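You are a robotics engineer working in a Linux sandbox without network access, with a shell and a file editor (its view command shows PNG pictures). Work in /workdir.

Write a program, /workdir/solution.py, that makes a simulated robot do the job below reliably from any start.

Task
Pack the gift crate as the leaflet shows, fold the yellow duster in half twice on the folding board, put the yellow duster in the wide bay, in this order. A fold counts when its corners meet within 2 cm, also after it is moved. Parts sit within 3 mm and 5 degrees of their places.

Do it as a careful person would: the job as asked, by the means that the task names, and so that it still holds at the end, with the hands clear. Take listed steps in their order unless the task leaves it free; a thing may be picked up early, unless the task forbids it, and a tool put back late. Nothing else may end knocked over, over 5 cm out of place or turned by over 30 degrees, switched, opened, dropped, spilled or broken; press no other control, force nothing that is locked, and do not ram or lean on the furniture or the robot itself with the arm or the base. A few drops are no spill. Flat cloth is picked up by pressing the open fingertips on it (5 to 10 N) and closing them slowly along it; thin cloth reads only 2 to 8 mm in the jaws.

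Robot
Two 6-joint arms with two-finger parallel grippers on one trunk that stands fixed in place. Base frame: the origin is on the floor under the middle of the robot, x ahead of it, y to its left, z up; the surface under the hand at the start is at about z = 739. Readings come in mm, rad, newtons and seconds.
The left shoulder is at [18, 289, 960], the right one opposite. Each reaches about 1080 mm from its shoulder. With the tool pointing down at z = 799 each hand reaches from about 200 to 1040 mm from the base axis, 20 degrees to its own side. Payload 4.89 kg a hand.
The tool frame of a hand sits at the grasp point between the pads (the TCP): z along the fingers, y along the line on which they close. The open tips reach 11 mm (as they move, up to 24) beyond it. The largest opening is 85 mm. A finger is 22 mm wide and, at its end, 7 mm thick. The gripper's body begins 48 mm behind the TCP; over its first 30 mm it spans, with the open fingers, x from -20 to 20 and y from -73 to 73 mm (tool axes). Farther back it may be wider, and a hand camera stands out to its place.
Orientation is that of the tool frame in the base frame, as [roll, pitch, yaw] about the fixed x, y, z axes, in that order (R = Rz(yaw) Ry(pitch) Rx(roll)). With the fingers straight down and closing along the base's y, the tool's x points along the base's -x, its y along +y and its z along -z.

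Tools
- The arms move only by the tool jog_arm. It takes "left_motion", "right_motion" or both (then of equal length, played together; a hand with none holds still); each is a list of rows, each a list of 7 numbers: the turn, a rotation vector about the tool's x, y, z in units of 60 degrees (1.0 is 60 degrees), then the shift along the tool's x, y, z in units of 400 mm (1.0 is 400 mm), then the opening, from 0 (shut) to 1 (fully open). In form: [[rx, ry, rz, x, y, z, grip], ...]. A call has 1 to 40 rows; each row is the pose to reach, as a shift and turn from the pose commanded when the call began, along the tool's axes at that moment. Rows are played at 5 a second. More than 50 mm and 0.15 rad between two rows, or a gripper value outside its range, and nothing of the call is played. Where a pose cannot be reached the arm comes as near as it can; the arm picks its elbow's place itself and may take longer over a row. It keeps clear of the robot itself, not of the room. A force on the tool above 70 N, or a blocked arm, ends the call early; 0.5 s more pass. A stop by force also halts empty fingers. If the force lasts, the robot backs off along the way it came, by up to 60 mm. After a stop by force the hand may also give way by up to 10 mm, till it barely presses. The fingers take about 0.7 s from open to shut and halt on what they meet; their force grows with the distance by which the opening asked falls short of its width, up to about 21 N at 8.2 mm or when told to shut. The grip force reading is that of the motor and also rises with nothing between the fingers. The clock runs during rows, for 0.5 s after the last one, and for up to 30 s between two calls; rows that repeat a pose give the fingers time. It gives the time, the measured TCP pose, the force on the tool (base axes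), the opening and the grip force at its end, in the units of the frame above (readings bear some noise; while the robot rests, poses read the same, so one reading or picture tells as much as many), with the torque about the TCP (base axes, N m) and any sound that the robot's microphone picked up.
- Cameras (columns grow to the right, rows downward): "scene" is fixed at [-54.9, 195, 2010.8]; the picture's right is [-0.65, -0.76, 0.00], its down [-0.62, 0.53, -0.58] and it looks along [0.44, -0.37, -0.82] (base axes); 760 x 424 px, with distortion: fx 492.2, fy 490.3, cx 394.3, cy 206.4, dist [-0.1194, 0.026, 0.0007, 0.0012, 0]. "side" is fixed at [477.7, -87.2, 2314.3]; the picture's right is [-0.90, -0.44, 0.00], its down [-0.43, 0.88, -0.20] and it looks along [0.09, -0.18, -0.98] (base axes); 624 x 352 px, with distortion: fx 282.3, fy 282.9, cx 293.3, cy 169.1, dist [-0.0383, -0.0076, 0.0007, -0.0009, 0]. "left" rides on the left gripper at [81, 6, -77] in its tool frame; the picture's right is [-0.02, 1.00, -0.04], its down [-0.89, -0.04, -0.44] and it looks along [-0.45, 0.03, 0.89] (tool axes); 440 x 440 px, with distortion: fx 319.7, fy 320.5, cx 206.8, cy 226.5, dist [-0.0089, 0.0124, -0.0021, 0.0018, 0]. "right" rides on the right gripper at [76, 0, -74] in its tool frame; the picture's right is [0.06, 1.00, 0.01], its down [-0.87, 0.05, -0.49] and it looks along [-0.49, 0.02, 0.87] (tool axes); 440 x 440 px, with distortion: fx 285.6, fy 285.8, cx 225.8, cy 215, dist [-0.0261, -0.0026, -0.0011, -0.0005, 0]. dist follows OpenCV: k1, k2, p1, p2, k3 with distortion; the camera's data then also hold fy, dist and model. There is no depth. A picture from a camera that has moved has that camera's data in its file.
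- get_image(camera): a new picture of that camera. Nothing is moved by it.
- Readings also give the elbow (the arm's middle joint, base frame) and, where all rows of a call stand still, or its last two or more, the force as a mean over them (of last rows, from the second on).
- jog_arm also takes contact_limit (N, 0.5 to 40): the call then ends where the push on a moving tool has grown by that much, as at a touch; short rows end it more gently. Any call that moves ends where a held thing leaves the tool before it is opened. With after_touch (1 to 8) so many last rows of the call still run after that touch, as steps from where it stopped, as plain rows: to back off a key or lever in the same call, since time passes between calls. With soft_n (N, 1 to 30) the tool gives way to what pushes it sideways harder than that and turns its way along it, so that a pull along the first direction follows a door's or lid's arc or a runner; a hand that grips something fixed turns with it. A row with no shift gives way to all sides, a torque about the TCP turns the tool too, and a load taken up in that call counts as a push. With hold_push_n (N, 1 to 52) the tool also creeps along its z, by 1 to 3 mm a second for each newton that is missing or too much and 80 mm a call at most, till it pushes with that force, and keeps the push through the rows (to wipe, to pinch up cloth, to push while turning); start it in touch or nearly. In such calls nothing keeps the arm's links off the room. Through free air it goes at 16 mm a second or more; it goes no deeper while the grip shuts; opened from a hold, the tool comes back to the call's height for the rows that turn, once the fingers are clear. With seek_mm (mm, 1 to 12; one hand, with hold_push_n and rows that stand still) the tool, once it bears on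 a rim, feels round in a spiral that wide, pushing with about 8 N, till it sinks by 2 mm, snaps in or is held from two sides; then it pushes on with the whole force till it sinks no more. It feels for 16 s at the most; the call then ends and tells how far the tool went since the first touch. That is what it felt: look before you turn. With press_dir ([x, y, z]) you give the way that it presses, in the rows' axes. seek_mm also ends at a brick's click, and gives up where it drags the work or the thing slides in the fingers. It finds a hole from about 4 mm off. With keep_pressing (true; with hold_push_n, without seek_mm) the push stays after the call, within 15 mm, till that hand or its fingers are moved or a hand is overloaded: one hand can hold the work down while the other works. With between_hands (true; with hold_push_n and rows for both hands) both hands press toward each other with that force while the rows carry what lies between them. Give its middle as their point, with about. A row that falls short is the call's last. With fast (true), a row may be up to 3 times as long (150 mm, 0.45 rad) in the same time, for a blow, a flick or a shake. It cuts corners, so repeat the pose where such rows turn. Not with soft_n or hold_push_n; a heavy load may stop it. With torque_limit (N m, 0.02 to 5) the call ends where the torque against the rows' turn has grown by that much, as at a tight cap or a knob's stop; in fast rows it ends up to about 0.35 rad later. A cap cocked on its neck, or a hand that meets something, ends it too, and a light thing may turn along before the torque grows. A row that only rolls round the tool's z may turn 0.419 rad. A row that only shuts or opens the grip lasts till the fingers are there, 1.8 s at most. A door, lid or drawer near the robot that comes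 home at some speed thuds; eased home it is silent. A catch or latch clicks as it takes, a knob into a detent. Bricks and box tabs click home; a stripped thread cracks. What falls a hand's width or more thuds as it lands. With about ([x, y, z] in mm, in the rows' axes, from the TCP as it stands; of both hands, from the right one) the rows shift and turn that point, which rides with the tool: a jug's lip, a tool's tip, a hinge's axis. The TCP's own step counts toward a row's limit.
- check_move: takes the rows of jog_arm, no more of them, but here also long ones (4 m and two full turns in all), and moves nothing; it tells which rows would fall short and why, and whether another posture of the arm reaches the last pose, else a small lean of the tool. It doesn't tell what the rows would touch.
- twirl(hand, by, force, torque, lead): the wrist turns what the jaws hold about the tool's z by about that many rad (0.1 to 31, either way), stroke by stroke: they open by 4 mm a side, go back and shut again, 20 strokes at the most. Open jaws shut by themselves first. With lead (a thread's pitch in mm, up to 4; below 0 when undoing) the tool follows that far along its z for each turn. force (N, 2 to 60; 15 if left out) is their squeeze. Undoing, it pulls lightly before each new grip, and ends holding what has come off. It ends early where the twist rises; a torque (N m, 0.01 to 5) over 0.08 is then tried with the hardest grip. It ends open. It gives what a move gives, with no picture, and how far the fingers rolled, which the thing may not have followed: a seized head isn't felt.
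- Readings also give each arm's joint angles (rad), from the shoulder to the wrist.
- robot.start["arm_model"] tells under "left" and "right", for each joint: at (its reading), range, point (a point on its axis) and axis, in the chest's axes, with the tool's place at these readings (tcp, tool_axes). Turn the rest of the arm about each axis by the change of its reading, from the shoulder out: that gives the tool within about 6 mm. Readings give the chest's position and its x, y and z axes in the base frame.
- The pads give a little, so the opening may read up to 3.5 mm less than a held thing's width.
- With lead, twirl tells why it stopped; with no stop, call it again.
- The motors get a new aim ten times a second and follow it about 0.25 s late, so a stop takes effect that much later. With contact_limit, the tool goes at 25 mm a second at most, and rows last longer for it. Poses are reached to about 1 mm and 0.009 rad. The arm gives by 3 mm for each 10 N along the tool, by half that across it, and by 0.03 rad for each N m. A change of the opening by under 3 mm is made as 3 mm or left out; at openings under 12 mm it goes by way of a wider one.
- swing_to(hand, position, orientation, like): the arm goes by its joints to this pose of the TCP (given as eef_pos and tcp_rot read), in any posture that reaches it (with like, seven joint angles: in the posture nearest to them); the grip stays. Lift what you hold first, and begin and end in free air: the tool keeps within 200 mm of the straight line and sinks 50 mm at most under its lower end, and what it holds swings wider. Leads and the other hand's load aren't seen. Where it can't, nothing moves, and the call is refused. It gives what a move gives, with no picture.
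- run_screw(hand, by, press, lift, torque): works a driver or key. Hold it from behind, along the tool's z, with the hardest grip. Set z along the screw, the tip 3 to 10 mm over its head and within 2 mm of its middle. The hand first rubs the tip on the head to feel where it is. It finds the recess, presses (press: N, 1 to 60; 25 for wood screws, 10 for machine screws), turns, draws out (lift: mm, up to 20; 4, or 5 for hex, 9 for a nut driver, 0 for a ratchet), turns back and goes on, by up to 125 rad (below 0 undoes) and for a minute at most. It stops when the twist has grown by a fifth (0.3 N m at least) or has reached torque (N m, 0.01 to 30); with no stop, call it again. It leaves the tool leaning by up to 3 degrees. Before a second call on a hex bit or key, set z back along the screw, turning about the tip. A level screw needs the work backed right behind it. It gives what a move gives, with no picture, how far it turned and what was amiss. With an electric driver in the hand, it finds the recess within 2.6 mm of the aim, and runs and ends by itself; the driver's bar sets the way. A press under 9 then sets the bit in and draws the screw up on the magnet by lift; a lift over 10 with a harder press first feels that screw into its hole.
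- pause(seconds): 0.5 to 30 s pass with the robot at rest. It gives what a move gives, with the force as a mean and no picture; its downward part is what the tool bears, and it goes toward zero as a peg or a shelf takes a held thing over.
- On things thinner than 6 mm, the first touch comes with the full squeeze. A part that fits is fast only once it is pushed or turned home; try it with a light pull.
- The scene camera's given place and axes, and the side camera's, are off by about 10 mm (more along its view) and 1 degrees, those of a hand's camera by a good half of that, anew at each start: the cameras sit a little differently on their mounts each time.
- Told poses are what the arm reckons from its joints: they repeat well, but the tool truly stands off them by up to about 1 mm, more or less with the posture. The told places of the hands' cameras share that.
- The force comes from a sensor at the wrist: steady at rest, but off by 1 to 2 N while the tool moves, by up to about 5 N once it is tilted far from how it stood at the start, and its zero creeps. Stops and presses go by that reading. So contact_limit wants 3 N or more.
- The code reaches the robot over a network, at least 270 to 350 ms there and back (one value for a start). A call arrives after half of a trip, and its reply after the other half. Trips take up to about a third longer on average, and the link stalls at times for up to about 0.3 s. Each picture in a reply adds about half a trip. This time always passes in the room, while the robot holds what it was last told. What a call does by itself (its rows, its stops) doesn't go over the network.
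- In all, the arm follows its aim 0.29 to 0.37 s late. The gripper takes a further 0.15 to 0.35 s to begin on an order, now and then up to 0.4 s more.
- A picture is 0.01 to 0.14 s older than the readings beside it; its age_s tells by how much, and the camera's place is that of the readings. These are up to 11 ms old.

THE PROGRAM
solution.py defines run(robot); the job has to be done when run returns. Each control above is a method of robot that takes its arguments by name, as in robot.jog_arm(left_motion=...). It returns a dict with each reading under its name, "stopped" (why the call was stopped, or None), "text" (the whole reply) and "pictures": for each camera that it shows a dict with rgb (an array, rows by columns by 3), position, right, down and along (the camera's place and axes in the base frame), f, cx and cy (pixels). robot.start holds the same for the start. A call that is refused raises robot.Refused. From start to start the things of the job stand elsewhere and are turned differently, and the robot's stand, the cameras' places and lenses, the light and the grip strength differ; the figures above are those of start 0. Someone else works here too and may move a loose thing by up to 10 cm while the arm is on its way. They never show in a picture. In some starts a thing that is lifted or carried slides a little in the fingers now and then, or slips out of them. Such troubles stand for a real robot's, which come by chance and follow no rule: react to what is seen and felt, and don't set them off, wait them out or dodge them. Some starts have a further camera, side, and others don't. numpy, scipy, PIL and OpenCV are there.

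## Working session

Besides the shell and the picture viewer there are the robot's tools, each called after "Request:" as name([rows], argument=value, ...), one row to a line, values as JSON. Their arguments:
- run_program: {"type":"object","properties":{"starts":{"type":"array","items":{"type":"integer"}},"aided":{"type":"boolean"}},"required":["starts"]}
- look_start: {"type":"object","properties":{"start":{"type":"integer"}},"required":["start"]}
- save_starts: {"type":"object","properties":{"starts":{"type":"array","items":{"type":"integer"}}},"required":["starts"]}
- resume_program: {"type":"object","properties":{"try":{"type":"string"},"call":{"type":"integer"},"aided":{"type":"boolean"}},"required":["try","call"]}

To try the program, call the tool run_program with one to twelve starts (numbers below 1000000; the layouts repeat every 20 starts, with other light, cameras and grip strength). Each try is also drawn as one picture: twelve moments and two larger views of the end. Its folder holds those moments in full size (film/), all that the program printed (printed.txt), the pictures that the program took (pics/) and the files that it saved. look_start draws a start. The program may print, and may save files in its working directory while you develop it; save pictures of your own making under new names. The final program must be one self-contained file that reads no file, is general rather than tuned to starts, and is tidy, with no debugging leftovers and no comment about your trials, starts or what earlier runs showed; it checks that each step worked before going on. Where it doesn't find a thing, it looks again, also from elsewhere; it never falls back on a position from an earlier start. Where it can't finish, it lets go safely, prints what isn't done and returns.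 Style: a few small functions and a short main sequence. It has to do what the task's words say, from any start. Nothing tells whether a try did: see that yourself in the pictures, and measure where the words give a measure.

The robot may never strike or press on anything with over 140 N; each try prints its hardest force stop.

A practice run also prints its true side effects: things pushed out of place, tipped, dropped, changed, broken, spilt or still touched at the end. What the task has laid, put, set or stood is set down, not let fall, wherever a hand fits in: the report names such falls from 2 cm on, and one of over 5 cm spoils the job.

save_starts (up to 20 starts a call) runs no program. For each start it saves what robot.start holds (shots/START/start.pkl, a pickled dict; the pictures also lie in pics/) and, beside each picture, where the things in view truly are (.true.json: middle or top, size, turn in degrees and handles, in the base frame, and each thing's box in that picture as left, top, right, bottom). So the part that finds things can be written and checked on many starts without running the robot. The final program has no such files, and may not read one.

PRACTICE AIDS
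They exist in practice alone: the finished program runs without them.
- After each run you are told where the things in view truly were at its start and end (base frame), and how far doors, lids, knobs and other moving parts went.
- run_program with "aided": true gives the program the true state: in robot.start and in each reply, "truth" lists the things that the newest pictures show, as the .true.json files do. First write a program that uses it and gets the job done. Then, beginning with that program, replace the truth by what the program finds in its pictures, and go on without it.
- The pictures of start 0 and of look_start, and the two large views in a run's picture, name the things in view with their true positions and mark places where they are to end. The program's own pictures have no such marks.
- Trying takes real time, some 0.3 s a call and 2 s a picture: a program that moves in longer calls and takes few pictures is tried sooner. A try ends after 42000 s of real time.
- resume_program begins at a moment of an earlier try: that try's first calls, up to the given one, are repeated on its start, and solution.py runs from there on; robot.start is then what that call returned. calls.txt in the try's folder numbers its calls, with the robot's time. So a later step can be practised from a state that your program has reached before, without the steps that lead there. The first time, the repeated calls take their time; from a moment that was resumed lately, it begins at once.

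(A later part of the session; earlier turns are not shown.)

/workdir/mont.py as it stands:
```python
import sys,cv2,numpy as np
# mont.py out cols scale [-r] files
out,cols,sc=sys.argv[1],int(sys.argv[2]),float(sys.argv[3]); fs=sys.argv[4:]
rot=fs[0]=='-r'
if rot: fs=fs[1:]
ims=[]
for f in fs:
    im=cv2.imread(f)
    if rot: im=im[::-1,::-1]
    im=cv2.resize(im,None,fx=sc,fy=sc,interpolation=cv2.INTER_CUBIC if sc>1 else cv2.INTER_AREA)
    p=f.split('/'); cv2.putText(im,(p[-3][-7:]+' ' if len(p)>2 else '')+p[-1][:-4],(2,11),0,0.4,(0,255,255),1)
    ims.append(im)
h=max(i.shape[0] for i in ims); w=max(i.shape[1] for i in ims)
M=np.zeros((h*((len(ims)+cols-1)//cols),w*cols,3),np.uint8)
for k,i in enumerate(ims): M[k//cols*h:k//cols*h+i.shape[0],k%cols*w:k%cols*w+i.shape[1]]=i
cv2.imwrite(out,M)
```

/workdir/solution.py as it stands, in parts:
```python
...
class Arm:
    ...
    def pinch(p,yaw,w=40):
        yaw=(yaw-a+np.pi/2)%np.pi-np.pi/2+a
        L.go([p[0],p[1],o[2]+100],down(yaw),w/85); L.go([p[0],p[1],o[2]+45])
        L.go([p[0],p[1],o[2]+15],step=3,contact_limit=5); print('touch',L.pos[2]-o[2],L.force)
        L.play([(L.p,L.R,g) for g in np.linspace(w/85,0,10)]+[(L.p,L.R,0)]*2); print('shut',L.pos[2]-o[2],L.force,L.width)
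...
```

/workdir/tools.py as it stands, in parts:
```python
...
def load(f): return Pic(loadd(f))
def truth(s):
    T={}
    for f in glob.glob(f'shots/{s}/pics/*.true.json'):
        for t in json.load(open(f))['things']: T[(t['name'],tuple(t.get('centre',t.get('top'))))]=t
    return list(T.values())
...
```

Request:
run_program(starts=[3], aided=true)

```text
start 3: the program ran to its end; ended at 227 s after 112 calls; force stops 0; side effects: none; picture: runs/003_start3/film.png
truly, at the start (base frame, mm): long pale divider middle [584.0, -97.0, 767.0], turned -84.0 degrees; short dark divider middle [616.0, -94.0, 767.0], turned -84.0 degrees; long pale divider middle [712.0, -84.0, 767.0], turned -84.0 degrees; short dark divider middle [648.0, -90.0, 767.0], turned -84.0 degrees; name board middle [680.0, -87.0, 767.0], turned -84.0 degrees; feed bottle middle [511.0, -72.0, 785.0], turned -146.0 degrees; twine spool middle [452.0, -74.0, 774.0], turned -22.0 degrees; oil bottle middle [380.0, -57.0, 785.0], turned 131.0 degrees; seedling pot middle [538.0, -181.0, 773.0], turned 64.0 degrees; wax jar middle [444.0, -208.0, 773.0], turned 36.0 degrees; seedling pot middle [389.0, -124.0, 773.0], turned 104.0 degrees; yellow duster middle [515.0, 427.0, 766.0], its own corners [[591.0, 508.0, 758.0], [596.0, 433.0, 765.0], [417.0, 363.0, 749.0], [501.0, 491.0, 772.0]], 31% lying open; folding board top [493.0, 406.0, 749.0], turned -84.0 degrees; wide bay top [455.0, 139.0, 749.0], turned -94.0 degrees; leaflet middle [857.0, 157.0, 883.0], turned -76.0 degrees; gift crate middle [510.0, 136.0, 766.0], turned -94.0 degrees
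truly, at the end (base frame, mm): long pale divider middle [584.0, -97.0, 767.0], turned -84.0 degrees; short dark divider middle [616.0, -94.0, 767.0], turned -84.0 degrees; long pale divider middle [712.0, -84.0, 767.0], turned -84.0 degrees; short dark divider middle [648.0, -90.0, 767.0], turned -84.0 degrees; name board middle [680.0, -87.0, 767.0], turned -84.0 degrees; feed bottle middle [511.0, -72.0, 785.0], turned -146.0 degrees; twine spool middle [452.0, -74.0, 774.0], turned -22.0 degrees; oil bottle middle [380.0, -57.0, 785.0], turned 131.0 degrees; seedling pot middle [538.0, -181.0, 773.0], turned 64.0 degrees; wax jar middle [444.0, -208.0, 773.0], turned 36.0 degrees; seedling pot middle [389.0, -124.0, 773.0], turned 104.0 degrees; yellow duster middle [507.0, 395.0, 751.0], its own corners [[616.0, 530.0, 749.0], [632.0, 284.0, 749.0], [389.0, 296.0, 749.0], [373.0, 498.0, 760.0]], 94% lying open; folding board top [493.0, 406.0, 749.0], turned -84.0 degrees; wide bay top [455.0, 139.0, 749.0], turned -94.0 degrees; wooden pot middle [819.0, -379.0, 1215.0], turned -82.0 degrees; gift crate middle [510.0, 136.0, 766.0], turned -94.0 degrees
2.2  105.7   23.7] [-0.3  0.   0.2]
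[-142.2  105.8   23.7] [-0.3  0.2  0. ]
open 0.31 [[108.0, 91.0, 9.0], [105.0, 16.0, 16.0], [-80.0, -35.0, 0.0], [17.0, 84.0, 23.0]]
stopped stopped in row 10 (left hand): the force on the tool changed by as much as was asked; the commanded pose now lies on the row's line, as far along as the tool got
touch 23.399999999999977 [-0.3  0.2  1.4]
shut 25.799999999999955 [1.2 0.7 2. ] 2.0
2.0 [-0.3 -0.6 -0.2]
2.0 [ 0.1 -0.3  0. ]
open 0.64 [[0.0, 193.0, -5.0], [85.0, 62.0, 0.0], [-126.0, -40.0, 0.0], [-155.0, 127.0, 26.0]]
stopped stopped in row 10 (left hand): the force on the tool changed by as much as was asked; the commanded pose now lies on the row's line, as far along as the tool got
touch 23.5 [-0.4 -0.2  1.4]
shut 24.799999999999955 [-2.4 -0.9 11.9] 2.4
2.4 [-0.5 -0.4 -0.3]
2.4 [-0.6 -0.3 -0.1]
open 0.82 [[121.0, 112.0, 0.0], [130.0, -129.0, 0.0], [-91.0, -70.0, 0.0], [-106.0, 95.0, 4.0]]
stopped stopped in row 9 (left hand): the force on the tool changed by as much as was asked; the commanded pose now lies on the row's line, as far along as the tool got
touch 23.799999999999955 [-0.1 -0.4  1.8]
shut 26.0 [ 0.4 -0.3  1.7] 1.7
1.7 [-0.1 -0.1 -0.4]
1.7 [-0.2  0.1 -0.1]
open 0.8 [[56.0, 74.0, 0.0], [97.0, -164.0, 0.0], [-138.0, -121.0, 0.0], [-180.0, 21.0, 4.0]]
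stopped stopped in row 10 (left hand): the force on the tool changed by as much as was asked; the commanded pose now lies on the row's line, as far along as the tool got
touch 23.600000000000023 [-0.3 -0.2  1.2]
shut 24.700000000000045 [-3.1 -1.2 14. ] 1.4
1.4 [-0.4 -0.3  0.1]
1.4 [-0.6 -0.6 -0.2]
open 0.88 [[126.0, 126.0, 0.0], [130.0, -117.0, 0.0], [-114.0, -87.0, 0.0], [-116.0, 115.0, 9.0]]
stopped stopped in row 10 (left hand): the force on the tool changed by as much as was asked; the commanded pose now lies on the row's line, as far along as the tool got
touch 23.0 [-0.4 -0.2  0.9]
shut 24.700000000000045 [-11.5  -7.9  51.4] 1.7
1.7 [-0.3 -0.2 -0.7]
1.7 [-0.4 -0.5  0.1]
open 0.92 [[111.0, 138.0, 0.0], [115.0, -104.0, 0.0], [-130.0, -78.0, 0.0], [-136.0, 125.0, 11.0]]
stopped stopped in row 9 (left hand): the force on the tool changed by as much as was asked; the commanded pose now lies on the row's line, as far along as the tool got
touch 22.899999999999977 [-0.8 -0.2  1.2]
shut 24.799999999999955 [-1.3  0.5  5.1] 2.4
2.0 [-0.3  0.1 -0.1]
2.0 [-0.1 -0.1  0.2]
open 0.94 [[135.0, 110.0, 0.0], [125.0, -136.0, 0.0], [-115.0, -99.0, 0.0], [-110.0, 104.0, 11.0]]
```

```bash
cd /workdir; D=$(ls -d runs/* | tail -1); grep -v stopped $D/printed.txt; grep stopped $D/printed.txt | head -2; python3 mont.py v/a.png 5 0.7 -r $(ls $D/pics/*left.png | tail -n +2)
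```

```text
1 85.3 [-142.   106.6   10.4] [-0.3  0.2  0.8]
[-142.   106.5   10.5] [-0.3  0.   0.5]
0.8 68.3 [-141.6  105.2   16.4] [-0.4 -0.4  0.7]
[-141.6  105.2   16.4] [-0.4 -0.2  0.5]
0.6 51.3 [-141.9  106.1   20.4] [-0.4 -0.6  0.2]
[-142.   106.1   20.4] [-0.6 -0.4  0.6]
0.4 34.3 [-142.3  105.8   22.7] [-0.1 -0.5  0.8]
[-142.4  105.8   22.7] [-0.4 -0.4  0.5]
0.2 17.3 [-141.4  105.5   23.8] [-0.2 -0.1  1.4]
[-141.4  105.5   23.8] [-0.2 -0.3  0.1]
0 0.0 [-142.2  105.7   23.7] [-0.3  0.   0.2]
[-142.2  105.8   23.7] [-0.3  0.2  0. ]
open 0.31 [[108.0, 91.0, 9.0], [105.0, 16.0, 16.0], [-80.0, -35.0, 0.0], [17.0, 84.0, 23.0]]
touch 23.399999999999977 [-0.3  0.2  1.4]
shut 25.799999999999955 [1.2 0.7 2. ] 2.0
2.0 [-0.3 -0.6 -0.2]
2.0 [ 0.1 -0.3  0. ]
open 0.64 [[0.0, 193.0, -5.0], [85.0, 62.0, 0.0], [-126.0, -40.0, 0.0], [-155.0, 127.0, 26.0]]
touch 23.5 [-0.4 -0.2  1.4]
shut 24.799999999999955 [-2.4 -0.9 11.9] 2.4
2.4 [-0.5 -0.4 -0.3]
2.4 [-0.6 -0.3 -0.1]
open 0.82 [[121.0, 112.0, 0.0], [130.0, -129.0, 0.0], [-91.0, -70.0, 0.0], [-106.0, 95.0, 4.0]]
touch 23.799999999999955 [-0.1 -0.4  1.8]
shut 26.0 [ 0.4 -0.3  1.7] 1.7
1.7 [-0.1 -0.1 -0.4]
1.7 [-0.2  0.1 -0.1]
open 0.8 [[56.0, 74.0, 0.0], [97.0, -164.0, 0.0], [-138.0, -121.0, 0.0], [-180.0, 21.0, 4.0]]
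touch 23.600000000000023 [-0.3 -0.2  1.2]
shut 24.700000000000045 [-3.1 -1.2 14. ] 1.4
1.4 [-0.4 -0.3  0.1]
1.4 [-0.6 -0.6 -0.2]
open 0.88 [[126.0, 126.0, 0.0], [130.0, -117.0, 0.0], [-114.0, -87.0, 0.0], [-116.0, 115.0, 9.0]]
touch 23.0 [-0.4 -0.2  0.9]
shut 24.700000000000045 [-11.5  -7.9  51.4] 1.7
1.7 [-0.3 -0.2 -0.7]
1.7 [-0.4 -0.5  0.1]
open 0.92 [[111.0, 138.0, 0.0], [115.0, -104.0, 0.0], [-130.0, -78.0, 0.0], [-136.0, 125.0, 11.0]]
touch 22.899999999999977 [-0.8 -0.2  1.2]
shut 24.799999999999955 [-1.3  0.5  5.1] 2.4
2.0 [-0.3  0.1 -0.1]
2.0 [-0.1 -0.1  0.2]
open 0.94 [[135.0, 110.0, 0.0], [125.0, -136.0, 0.0], [-115.0, -99.0, 0.0], [-110.0, 104.0, 11.0]]
stopped stopped in row 13 (left hand): the force on the tool changed by as much as was asked; the commanded pose now lies on the row's line, as far along as the tool got
stopped stopped in row 10 (left hand): the force on the tool changed by as much as was asked; the commanded pose now lies on the row's line, as far along as the tool got
```

View /workdir/v/a.png

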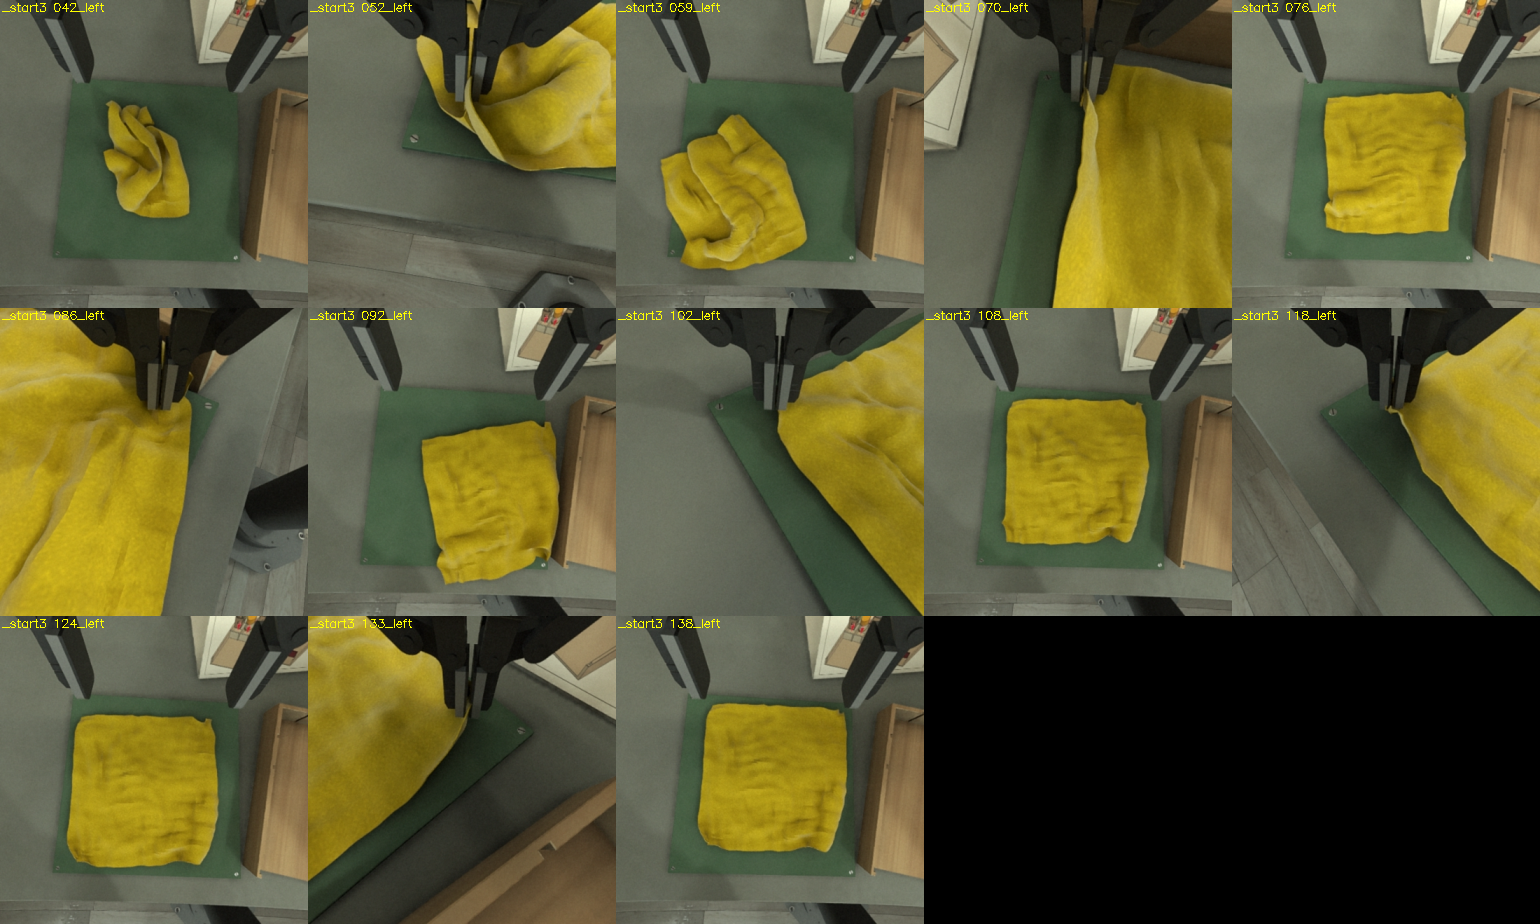

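```bash
cd /workdir
mkdir -p src; cat > src/a_core.py <<'E'
"""Pack the gift crate by its leaflet, fold the yellow duster twice and lay it in the wide bay.

Lengths are in mm and angles in rad, in the robot's base frame unless a name says otherwise.
"""
import itertools

import cv2
import numpy as np
from scipy import ndimage
from scipy.optimize import least_squares
from scipy.spatial.transform import Rotation

UP = np.array([0.0, 0.0, 1.0])
DEG = np.pi / 180
FULL_OPENING = 85.0


class Failed(Exception):
    """A step could not be done."""


# ---------------------------------------------------------------- geometry

def unit(v):
    return v / np.maximum(np.linalg.norm(v, axis=-1, keepdims=True), 1e-9)


def wrap(angle, period=2 * np.pi):
    return (angle + period / 2) % period - period / 2


def heading(angle):
    return np.array([np.cos(angle), np.sin(angle), 0.0])


def bearing(v):
    return np.arctan2(v[1], v[0])


def turn(vector):
    return cv2.Rodrigues(np.asarray(vector, float))[0]


def turn_vector(matrix):
    return Rotation.from_matrix(matrix).as_rotvec()


class Pose:
    """A frame: calling it takes points from its own axes into its parent's."""

    def __init__(self, p, R=None):
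        self.p = np.array(p, float)
        self.R = np.eye(3) if R is None else R

    def __call__(self, points):
        return np.asarray(points, float) @ self.R.T + self.p

    def __matmul__(self, other):
        return Pose(self(other.p), self.R @ other.R)

    def __add__(self, shift):
        return Pose(self.p + shift, self.R)

    def local(self, points):
        return (np.asarray(points, float) - self.p) @ self.R

    def inverse(self):
        return Pose(-self.p @ self.R, self.R.T)

    @property
    def yaw(self):
        return bearing(self.R[:, 0])


def level(p, yaw=0.0):
    """An upright frame."""
    return Pose(p, turn(UP * yaw))


def tool(p, yaw=0.0, pitch=0.0):
    """Fingers down with the camera behind them as seen along yaw; pitch tips them forward."""
    return Pose(p, turn(UP * yaw) @ turn([0, -pitch, 0]) @ np.diag([-1.0, 1.0, -1.0]))


def tip_reach(opening):
    """How far the fingertips stand beyond the TCP."""
    return np.interp(opening, [0, 17, 34, 51, 68, 85], [23.8, 23.8, 22.7, 20.4, 16.4, 10.5])


def lattice(xs, ys, zs):
    return np.array(list(itertools.product(xs, ys, zs)), float)


class Box:
    """An obstacle between two corners, given in a frame."""

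    def __init__(self, frame, low, high):
        self.frame, self.low, self.high = frame, np.array(low, float), np.array(high, float)

    def distance(self, points):
        q = self.frame.local(points)
        outside = np.maximum(self.low - q, q - self.high)
        return np.linalg.norm(np.maximum(outside, 0), axis=-1) + np.minimum(outside.max(-1), 0)


# ---------------------------------------------------------------- cameras

class Picture:
    """A picture and its camera. The owner's mount_error corrects the camera's told place."""

    def __init__(self, data, owner=None):
        self.rgb = np.ascontiguousarray(data["rgb"], np.uint8)
        u, _, vt = np.linalg.svd(np.array([data["right"], data["down"], data["along"]], float).T)
        self.told = Pose(data["position"], u @ vt)
        self.owner = owner
        self.focal = np.array([data["f"], data.get("fy", data["f"])], float)
        self.centre = np.array([data["cx"], data["cy"]], float)
        self.dist = np.array(data.get("dist", np.zeros(5)), float)

    @property
    def pose(self):
        return self.told @ self.owner.mount_error if self.owner else self.told

    def pixels(self, points):
        q = self.pose.local(points)
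        depth = np.maximum(q[..., 2], 1e-3)
        x, y = np.clip(q[..., 0] / depth, -1.4, 1.4), np.clip(q[..., 1] / depth, -1.4, 1.4)
        k1, k2, p1, p2, k3 = self.dist
        r = x * x + y * y
        gain = 1 + r * (k1 + r * (k2 + r * k3))
        bent = [x * gain + 2 * p1 * x * y + p2 * (r + 2 * x * x),
                y * gain + 2 * p2 * x * y + p1 * (r + 2 * y * y)]
        return np.stack(bent, -1) * self.focal + self.centre

    def sights(self, pixels):
        """Lines of sight through pixels, in the camera's axes."""
        bent = (np.asarray(pixels, float).reshape(-1, 1, 2) - self.centre) / self.focal
        flat = cv2.undistortPoints(bent, np.eye(3), self.dist).reshape(-1, 2)
        return unit(np.column_stack([flat, np.ones(len(flat))]))

    def on_level(self, pixels, z):
        pose = self.pose
        rays = self.sights(pixels) @ pose.R.T
        return pose.p + rays * (z - pose.p[2]) / np.minimum(rays[:, 2:], -1e-3)

    def sample(self, points, image=None):
        """The picture, or an image made from it, at a grid of points."""
        uv = self.pixels(points).astype(np.float32)
        return cv2.remap(self.rgb if image is None else image, uv, None, cv2.INTER_LINEAR)


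# ---------------------------------------------------------------- arms

class Arm:
    UPPER, FORE, SIDESTEP, WRIST, HAND = 426.0, 392.0, 134.0, 100.0, 242.0

    def __init__(self, robot, name):
        self.robot, self.name = robot, name
        self.side = 1 if name == "left" else -1
        start = robot.start
        self.base = np.add(start["chest position"], start["arm_model"][name]["point"][0])
        self.read(start)
        self.aim, self.opening = self.pose, min(self.width, FULL_OPENING)
        self.mount_error = Pose(np.zeros(3))
        self.mount = self.pose.inverse() @ Picture(start["pictures"][name]).told

    def read(self, reply):
        key = self.name + "_"
        self.pose = Pose(reply[key + "eef_pos"], Rotation.from_euler("xyz", reply[key + "tcp_rot"]).as_matrix())
        self.width = reply[key + "width"]
        self.force = np.array(reply[key + "wrist_force"], float)
        self.reply = reply

    def look(self):
        return Picture(self.robot.get_image(camera=self.name)["pictures"][self.name], self)

    def posture(self, pose):
        """For a tool pose: the corners of the arm from the elbow on, its stretch and the hand's roll."""
        wrist = pose([0, 0, -self.HAND])
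        out = wrist - self.base
        swing = bearing(out) + self.side * np.arcsin(min(1.0, self.SIDESTEP / np.hypot(*out[:2])))
        left = heading(swing + np.pi / 2)
        ahead = unit(np.cross(pose.R[:, 2], left))
        knuckle = wrist - self.WRIST * ahead
        end = knuckle + self.side * self.SIDESTEP * left
        stretch = np.linalg.norm(end - self.base)
        along = (stretch ** 2 + self.UPPER ** 2 - self.FORE ** 2) / (2 * stretch)
        line = (end - self.base) / stretch
        elbow = self.base + along * line + np.sqrt(max(self.UPPER ** 2 - along ** 2, 0)) * np.cross(line, left)
        roll = np.arctan2(-ahead @ pose.R[:, 1], -ahead @ pose.R[:, 0])
        corners = [elbow, end, end + self.side * 15 * left, knuckle, knuckle - 15 * ahead, wrist,
                   pose([0, 0, -self.HAND - 15]), pose([0, 0, -115])]
        return np.array(corners), stretch, roll

    def reaches(self, pose):
        _, stretch, roll = self.posture(pose)
        return 170 < stretch < 800 and abs(roll) < 2.95

    def spheres(self, pose):
        """Centres of spheres of 45 mm radius that cover the arm from the elbow to the gripper's body."""
        corners = self.posture(pose)[0]
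        return np.concatenate([np.linspace(a, b, 2 + int(np.linalg.norm(b - a) / 35))
                               for a, b in zip(corners, corners[1:])])

    def coordinates(self, pose):
        """Place, lean and yaw, with the yaw counted the way the wrist can roll."""
        axis = np.cross(-UP, pose.R[:, 2])
        lean = unit(axis) * np.arctan2(np.linalg.norm(axis), -pose.R[2, 2])
        yaw = bearing(-(turn(-lean) @ pose.R)[:, 0])
        near = bearing(pose.p - self.base) + self.posture(pose)[2]
        return np.r_[pose.p, lean[:2], near + wrap(yaw - near)]

    def line(self, start, goal, step, swing=0.13):
        a, b = self.coordinates(start), self.coordinates(goal)
        count = max(1, int(np.ceil(max(np.linalg.norm((b - a)[:3]) / step, np.linalg.norm((b - a)[3:]) / swing))))
        return [Pose(c[:3], turn([c[3], c[4], 0]) @ tool(c[:3], c[5]).R) for c in np.linspace(a, b, count + 1)[1:]]

    def rows(self, poses, openings):
        steps = [self.aim.inverse() @ pose for pose in poses]
        return [[*map(float, turn_vector(s.R) / (60 * DEG)), *map(float, s.p / 400), float(w / FULL_OPENING)]
                for s, w in zip(steps, openings)]

    def play(self, poses, openings=None, **options):
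        """Run through the poses. Returns why the arm stopped early, or None."""
        openings = list(np.broadcast_to(self.opening if openings is None else openings, len(poses)))
        while poses:
            turned = [np.linalg.norm(turn_vector(self.aim.R.T @ pose.R)) > 2.5 for pose in poses[:40]]
            count = turned.index(True) if any(turned) else len(turned)
            rows = self.rows(poses[:count], openings[:count])
            self.read(self.robot.jog_arm(**{self.name + "_motion": rows}, **options))
            self.aim, self.opening = poses[count - 1], openings[count - 1]
            if self.reply["stopped"]:
                self.aim = self.pose
                return self.reply["stopped"]
            poses, openings = poses[count:], openings[count:]
        return None

    def move(self, *goals, opening=None, step=45.0, swing=0.13, **options):
        stops = (self.aim,) + goals
        poses = [pose for a, b in zip(stops, goals) for pose in self.line(a, b, step, swing)]
        return self.play(poses, opening, **options)

    def viewpoint(self, target, distance, yaw, slant):
        """The tool pose that shows the target clear of the fingers, seen at a slant from the vertical."""
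        sight = self.mount.R @ unit(np.array([0, -0.18, 1]))
        pose = tool(target, yaw, slant - np.arctan2(-sight[0], sight[2]))
        return pose + -pose.R @ (self.mount.p + distance * sight)
E
cat > ex3.py <<'E'

def T(r,n): return [t for t in r['truth'] if n in t['name']]
def run(robot):
    import json
    np.set_printoptions(precision=1,suppress=True)
    L=Arm(robot,'left'); R=Arm(robot,'right'); log=[]; truth={}
    def keep(r):
        for t in r['truth']: truth[t['name']+str(t.get('centre') if 'duster' not in t['name'] else '')]=t
    keep(robot.start)
    d=T(robot.start,'duster')[0]
    L.move(L.viewpoint([d['centre'][0],d['centre'][1]+20,740],440,0,0)); keep(robot.get_image(camera='left')); log.append('board0')
    b=[t for t in truth.values() if 'folding' in t['name']][0]
    table=level(b['top'],(b['yaw']+90)*DEG)
    shelf=Box(table,[65,-1500,-700],[600,-688,1200]); leaf=Box(table@Pose([215,-285,0],turn([0,0.62,0])),[0,-260,0],[200,260,345])
    def clear(arm,pose): 
        S=arm.spheres(pose); H=pose(lattice([-20,100],[-70,70],[-90,20]))
        return min(shelf.distance(S).min()-45,leaf.distance(S).min()-45,shelf.distance(H).min(),leaf.distance(H).min(),H[:,2].min()-table.p[2]-70)
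    def view(tag,arm,target,dist,yaw,slant):
        for ds in (0,8,16,24):
            pose=arm.viewpoint(table(target),dist,yaw,(slant+ds)*DEG)
            if arm.reaches(pose) and clear(arm,pose)>30: break
        else: print('skip',tag,arm.name,yaw/DEG,slant); return
        way=arm.line(arm.aim,pose,45); c=min(clear(arm,p) for p in way)
        if c<15: print('skip way',tag,c); return
        s=arm.move(pose,step=90,swing=0.3,fast=True)
        k,st,roll=arm.posture(arm.pose)
        if s or np.linalg.norm(arm.pose.p-pose.p)>2: print(tag,s,arm.pose.p-pose.p,'elbow err',k[0]-arm.reply[arm.name+'_elbow'],round(roll,2),arm.reply[arm.name+'_joint angles'][6],round(st))
        keep(robot.get_image(camera=arm.name)); log.append(tag)
    def park(arm): print('park',arm.move(tool(arm.base+[300,arm.side*60,100]),step=90,swing=0.3,fast=True),arm.posture(arm.pose)[0][0]-arm.reply[arm.name+'_elbow'])
    print('start clear',clear(R,R.pose))
    R.move(R.pose+[-150,0,0]); park(R)
    view('board',L,[0,0,0],420,table.yaw,0)
    for arm in (L,R):
        h=bearing(table([0,-285,0])-arm.base)
        for y,s,dist in ((-100,10,330),(-60,38,300),(-20,5,400),(20,40,330),(60,30,280),(100,10,330)):
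            view('cal',arm,[30,-285,20],dist,h+y*DEG,s)
        view('crate',arm,[-10,-285,20],380,table.yaw,0)
        view('leaf',arm,[300,-440,90],260,table.yaw-arm.side*20*DEG,45)
        for y,s,dist in ((0,35,260),(-arm.side*45,20,260),(0,5,300)):
            view('rack',arm,[104,-509,30],dist,table.yaw+y*DEG,s)
        if arm is L: park(L)
    for t,y,s in (([-90,-530,30],0,0),([-90,-530,30],60,20),([-90,-530,30],-60,20),([-90,-530,30],0,25),([130,-610,30],-30,35),([130,-610,30],0,45)):
        view('goods',R,t,350,table.yaw+y*DEG,s)
    json.dump({'log':log,'truth':list(truth.values())},open('survey.json','w'))
E
cat src/a_core.py ex3.py > solution.py; python3 - <<'E'
import pickle
from solution import *
class Rb: start=pickle.load(open('shots/0/start.pkl','rb'))
for n in('left','right'):
    a=Arm(Rb,n); print(a.posture(a.pose),Rb.start[n+'_elbow'],a.coordinates(tool([500,0,900],2.0,.3)))
E
```

```text
(array([[ 132.48976   ,  396.62470106, 1379.20673969],
       [ 492.12634978,  281.46887807, 1274.0180534 ],
       [ 496.70058406,  295.75440854, 1274.0180534 ],
       [ 451.2631902 ,  153.85147256, 1274.0180534 ],
       [ 436.97765996,  158.42570677, 1274.02076779],
       [ 546.50005842,  123.35657785, 1273.9999575 ],
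       [ 546.50006204,  123.34768805, 1288.99995487],
       [ 546.50002776,  123.43184485, 1146.9999798 ]]), np.float64(551.9182842445005), np.float64(0.3102922253053161)) [130.0, 389.9, 1378.1] [5.00000000e+02 0.00000000e+00 9.00000000e+02 2.72789228e-01
 1.24844051e-01 2.00000000e+00]
(array([[ -19.60689663, -417.07207166, 1378.62285053],
       [ 367.56661298, -431.83569662, 1319.10219163],
       [ 366.99505128, -446.82480324, 1319.10219163],
       [ 372.67256414, -297.93301083, 1319.10219163],
       [ 357.68345753, -297.36144913, 1319.10252675],
       [ 472.59994158, -301.74342215, 1319.0999575 ],
       [ 472.59993796, -301.75231195, 1334.09995487],
       [ 472.59997224, -301.66815515, 1192.0999798 ]]), np.float64(473.0122495590315), np.float64(0.037706000147839897)) [-20.0, -410.0, 1377.1] [5.00000000e+02 0.00000000e+00 9.00000000e+02 2.72789228e-01
 1.24844051e-01 2.00000000e+00]
```

Request:
run_program(starts=[0,1,2,9], aided=true)

```text
start 0: the program ran to its end; ended at 65 s after 59 calls; force stops 0; side effects: none; picture: runs/004_start0/film.png
truly, at the start (base frame, mm): long pale divider middle [762.0, -275.0, 763.0], turned -96.0 degrees; short dark divider middle [695.0, -268.0, 763.0], turned -96.0 degrees; long pale divider middle [797.0, -271.0, 763.0], turned -97.0 degrees; short dark divider middle [727.0, -279.0, 763.0], turned -98.0 degrees; name board middle [661.0, -264.0, 763.0], turned -96.0 degrees; feed bottle middle [501.0, -171.0, 782.0], turned 104.0 degrees; twine spool middle [476.0, -328.0, 770.0], turned -69.0 degrees; oil bottle middle [625.0, -371.0, 782.0], turned 167.0 degrees; seedling pot middle [588.0, -196.0, 770.0], turned 156.0 degrees; wax jar middle [718.0, -384.0, 769.0], turned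 -3.0 degrees; seedling pot middle [526.0, -274.0, 770.0], turned 149.0 degrees; yellow duster middle [656.0, 206.0, 759.0], its own corners [[726.0, 296.0, 768.0], [745.0, 225.0, 744.0], [578.0, 151.0, 744.0], [647.0, 267.0, 749.0]], 32% lying open; folding board top [682.0, 247.0, 744.0], turned -96.0 degrees; wide bay top [579.0, -21.0, 744.0], turned -107.0 degrees; gift crate middle [634.0, -38.0, 762.0], turned -107.0 degrees
truly, at the end (base frame, mm): long pale divider middle [762.0, -275.0, 763.0], turned -96.0 degrees; short dark divider middle [695.0, -268.0, 763.0], turned -96.0 degrees; long pale divider middle [797.0, -271.0, 763.0], turned -97.0 degrees; short dark divider middle [727.0, -279.0, 763.0], turned -98.0 degrees; name board middle [661.0, -264.0, 763.0], turned -96.0 degrees; feed bottle middle [501.0, -171.0, 782.0], turned 104.0 degrees; twine spool middle [476.0, -328.0, 770.0], turned -69.0 degrees; oil bottle middle [625.0, -371.0, 782.0], turned 167.0 degrees; seedling pot middle [588.0, -196.0, 770.0], turned 156.0 degrees; wax jar middle [718.0, -384.0, 769.0], turned -3.0 degrees; seedling pot middle [526.0, -274.0, 770.0], turned 149.0 degrees; yellow duster middle [656.0, 206.0, 759.0], its own corners [[726.0, 296.0, 768.0], [745.0, 225.0, 744.0], [578.0, 151.0, 744.0], [647.0, 267.0, 749.0]], 32% lying open; folding board top [682.0, 247.0, 744.0], turned -96.0 degrees; wide bay top [579.0, -21.0, 744.0], turned -107.0 degrees; wooden pot middle [834.0, -590.0, 1207.0], turned -94.0 degrees; gift crate middle [634.0, -38.0, 762.0], turned -107.0 degrees
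start clear 196.00425758106425
park None [-4.6 -6.2  1.2]
skip rack left -6.0 5
park None [-4.3  6.2  1.4]
skip rack right 39.0 20

start 1: the program ran to its end; ended at 78 s after 61 calls; force stops 0; side effects: none; picture: runs/004_start1/film.png
truly, at the start (base frame, mm): long pale divider middle [660.0, -335.0, 758.0], turned 84.0 degrees; short dark divider middle [696.0, -339.0, 758.0], turned -96.0 degrees; long pale divider middle [802.0, -350.0, 758.0], turned -96.0 degrees; short dark divider middle [732.0, -340.0, 758.0], turned -96.0 degrees; name board middle [765.0, -360.0, 758.0], turned 85.0 degrees; feed bottle middle [448.0, -367.0, 778.0], turned 140.0 degrees; twine spool middle [586.0, -232.0, 765.0], turned 16.0 degrees; oil bottle middle [496.0, -266.0, 778.0], turned -174.0 degrees; seedling pot middle [570.0, -386.0, 765.0], turned 165.0 degrees; wax jar middle [691.0, -457.0, 764.0], turned -82.0 degrees; seedling pot middle [563.0, -304.0, 765.0], turned -123.0 degrees; yellow duster middle [664.0, 200.0, 754.0], its own corners [[719.0, 267.0, 738.0], [750.0, 199.0, 753.0], [563.0, 125.0, 738.0], [652.0, 275.0, 750.0]], 32% lying open; folding board top [681.0, 175.0, 737.0], turned -96.0 degrees; wide bay top [586.0, -89.0, 738.0], turned -96.0 degrees; gift crate middle [646.0, -96.0, 757.0], turned -96.0 degrees
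truly, at the end (base frame, mm): long pale divider middle [660.0, -335.0, 758.0], turned 84.0 degrees; short dark divider middle [696.0, -339.0, 758.0], turned -96.0 degrees; long pale divider middle [802.0, -350.0, 758.0], turned -96.0 degrees; short dark divider middle [732.0, -340.0, 758.0], turned -96.0 degrees; name board middle [765.0, -360.0, 758.0], turned 85.0 degrees; feed bottle middle [448.0, -367.0, 778.0], turned 140.0 degrees; twine spool middle [586.0, -232.0, 765.0], turned 16.0 degrees; oil bottle middle [496.0, -266.0, 778.0], turned -174.0 degrees; seedling pot middle [570.0, -386.0, 765.0], turned 165.0 degrees; wax jar middle [691.0, -457.0, 764.0], turned -82.0 degrees; seedling pot middle [563.0, -304.0, 765.0], turned -123.0 degrees; yellow duster middle [664.0, 200.0, 754.0], its own corners [[719.0, 267.0, 738.0], [750.0, 199.0, 753.0], [563.0, 125.0, 738.0], [652.0, 275.0, 750.0]], 32% lying open; folding board top [681.0, 175.0, 737.0], turned -96.0 degrees; wide bay top [586.0, -89.0, 738.0], turned -96.0 degrees; gift crate middle [646.0, -96.0, 757.0], turned -96.0 degrees; wooden pot middle [839.0, -661.0, 1201.0], turned -94.0 degrees
start clear 159.6273737355072
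park None [-4.4 -5.5  1.3]
skip rack left -6.0 5
park None [-3.8  5.9  1. ]

start 2: the program ran to its end; ended at 78 s after 63 calls; force stops 0; side effects: none; picture: runs/004_start2/film.png
truly, at the start (base frame, mm): long pale divider middle [713.0, 52.0, 764.0], turned -77.0 degrees; short dark divider middle [648.0, 41.0, 764.0], turned -76.0 degrees; long pale divider middle [746.0, 60.0, 764.0], turned -77.0 degrees; short dark divider middle [683.0, 36.0, 764.0], turned -77.0 degrees; name board middle [614.0, 38.0, 764.0], turned -74.0 degrees; feed bottle middle [501.0, 56.0, 783.0], turned -84.0 degrees; twine spool middle [497.0, -128.0, 771.0], turned -44.0 degrees; oil bottle middle [430.0, 38.0, 783.0], turned 61.0 degrees; seedling pot middle [576.0, -70.0, 771.0], turned -84.0 degrees; wax jar middle [527.0, -1.0, 770.0], turned 102.0 degrees; seedling pot middle [448.0, -63.0, 771.0], turned -60.0 degrees; yellow duster middle [439.0, 507.0, 761.0], its own corners [[501.0, 590.0, 759.0], [524.0, 527.0, 752.0], [342.0, 417.0, 746.0], [409.0, 580.0, 754.0]], 34% lying open; folding board top [462.0, 516.0, 745.0], turned -77.0 degrees; wide bay top [468.0, 241.0, 746.0], turned -83.0 degrees; gift crate middle [524.0, 248.0, 763.0], turned -83.0 degrees; wooden pot middle [888.0, -220.0, 1208.0], turned -74.0 degrees
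truly, at the end (base frame, mm): long pale divider middle [713.0, 52.0, 764.0], turned -77.0 degrees; short dark divider middle [648.0, 41.0, 764.0], turned -76.0 degrees; long pale divider middle [746.0, 60.0, 764.0], turned -77.0 degrees; short dark divider middle [683.0, 36.0, 764.0], turned -77.0 degrees; name board middle [614.0, 38.0, 764.0], turned -74.0 degrees; feed bottle middle [501.0, 56.0, 783.0], turned -84.0 degrees; twine spool middle [497.0, -128.0, 771.0], turned -44.0 degrees; oil bottle middle [430.0, 38.0, 783.0], turned 61.0 degrees; seedling pot middle [576.0, -70.0, 771.0], turned -84.0 degrees; wax jar middle [527.0, -1.0, 770.0], turned 102.0 degrees; seedling pot middle [448.0, -63.0, 771.0], turned -60.0 degrees; yellow duster middle [439.0, 507.0, 761.0], its own corners [[501.0, 590.0, 759.0], [524.0, 527.0, 752.0], [342.0, 417.0, 746.0], [409.0, 580.0, 754.0]], 34% lying open; wide bay top [468.0, 241.0, 746.0], turned -83.0 degrees; gift crate middle [524.0, 248.0, 763.0], turned -83.0 degrees; wooden pot middle [888.0, -220.0, 1208.0], turned -74.0 degrees
start clear 103.34173650683573
park None [-4.1 -6.2  1.3]
park None [-4.1  5.3  0.5]

start 9: the program ran to its end; ended at 75 s after 61 calls; force stops 0; side effects: none; picture: runs/004_start9/film.png
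truly, at the start (base frame, mm): long pale divider middle [815.0, 8.0, 759.0], turned -76.0 degrees; short dark divider middle [750.0, -8.0, 759.0], turned -76.0 degrees; long pale divider middle [848.0, 17.0, 759.0], turned -76.0 degrees; short dark divider middle [782.0, 0.0, 759.0], turned -76.0 degrees; name board middle [718.0, -20.0, 759.0], turned -74.0 degrees; feed bottle middle [556.0, 21.0, 779.0], turned -100.0 degrees; twine spool middle [654.0, 51.0, 766.0], turned -46.0 degrees; oil bottle middle [523.0, -22.0, 779.0], turned 119.0 degrees; seedling pot middle [662.0, -104.0, 766.0], turned 113.0 degrees; wax jar middle [618.0, -32.0, 765.0], turned 8.0 degrees; seedling pot middle [596.0, -119.0, 766.0], turned -68.0 degrees; yellow duster middle [552.0, 456.0, 755.0], its own corners [[612.0, 560.0, 754.0], [643.0, 504.0, 740.0], [478.0, 364.0, 740.0], [450.0, 503.0, 740.0]], 38% lying open; folding board top [560.0, 471.0, 740.0], turned -76.0 degrees; wide bay top [567.0, 201.0, 741.0], turned -73.0 degrees; gift crate middle [622.0, 218.0, 758.0], turned -73.0 degrees
truly, at the end (base frame, mm): long pale divider middle [815.0, 8.0, 759.0], turned -76.0 degrees; short dark divider middle [750.0, -8.0, 759.0], turned -76.0 degrees; long pale divider middle [848.0, 17.0, 759.0], turned -76.0 degrees; short dark divider middle [782.0, 0.0, 759.0], turned -76.0 degrees; name board middle [718.0, -20.0, 759.0], turned -74.0 degrees; feed bottle middle [556.0, 21.0, 779.0], turned -100.0 degrees; twine spool middle [654.0, 51.0, 766.0], turned -46.0 degrees; oil bottle middle [523.0, -22.0, 779.0], turned 119.0 degrees; seedling pot middle [662.0, -104.0, 766.0], turned 113.0 degrees; wax jar middle [618.0, -32.0, 765.0], turned 8.0 degrees; seedling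 pot middle [596.0, -119.0, 766.0], turned -68.0 degrees; yellow duster middle [552.0, 456.0, 755.0], its own corners [[612.0, 560.0, 754.0], [643.0, 504.0, 740.0], [478.0, 364.0, 740.0], [450.0, 503.0, 740.0]], 38% lying open; folding board top [560.0, 471.0, 740.0], turned -76.0 degrees; wide bay top [567.0, 201.0, 741.0], turned -73.0 degrees; wooden pot middle [992.0, -262.0, 1205.0], turned -74.0 degrees; wooden pot middle [979.0, -214.0, 687.0], turned -87.0 degrees
start clear 182.248579910869
park None [-4.1 -6.4  1.3]
park None [-4.7  5.4  1.6]
skip cal right -52.783359755930654 10
```

```bash
cd /workdir; ls -la --time-style=full-iso runs/*/printed.txt | cut -c30-
```

```text
 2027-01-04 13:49:05.890272139 +0000 runs/002_start3/printed.txt
 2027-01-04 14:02:55.076682260 +0000 runs/003_start3/printed.txt
 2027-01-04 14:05:49.022308803 +0000 runs/004_start0/printed.txt
 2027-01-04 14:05:32.338584417 +0000 runs/004_start1/printed.txt
 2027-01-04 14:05:35.340140978 +0000 runs/004_start2/printed.txt
 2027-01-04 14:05:35.728481635 +0000 runs/004_start9/printed.txt
```

```bash
cd /workdir; ls runs/004_start0; python3 mont.py v/a.png 7 0.52 -r $(ls runs/004_start0/pics/*.png | tail -n +5)
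```

```text
calls.txt
film
film.png
pics
printed.txt
solution.py
survey.json
```

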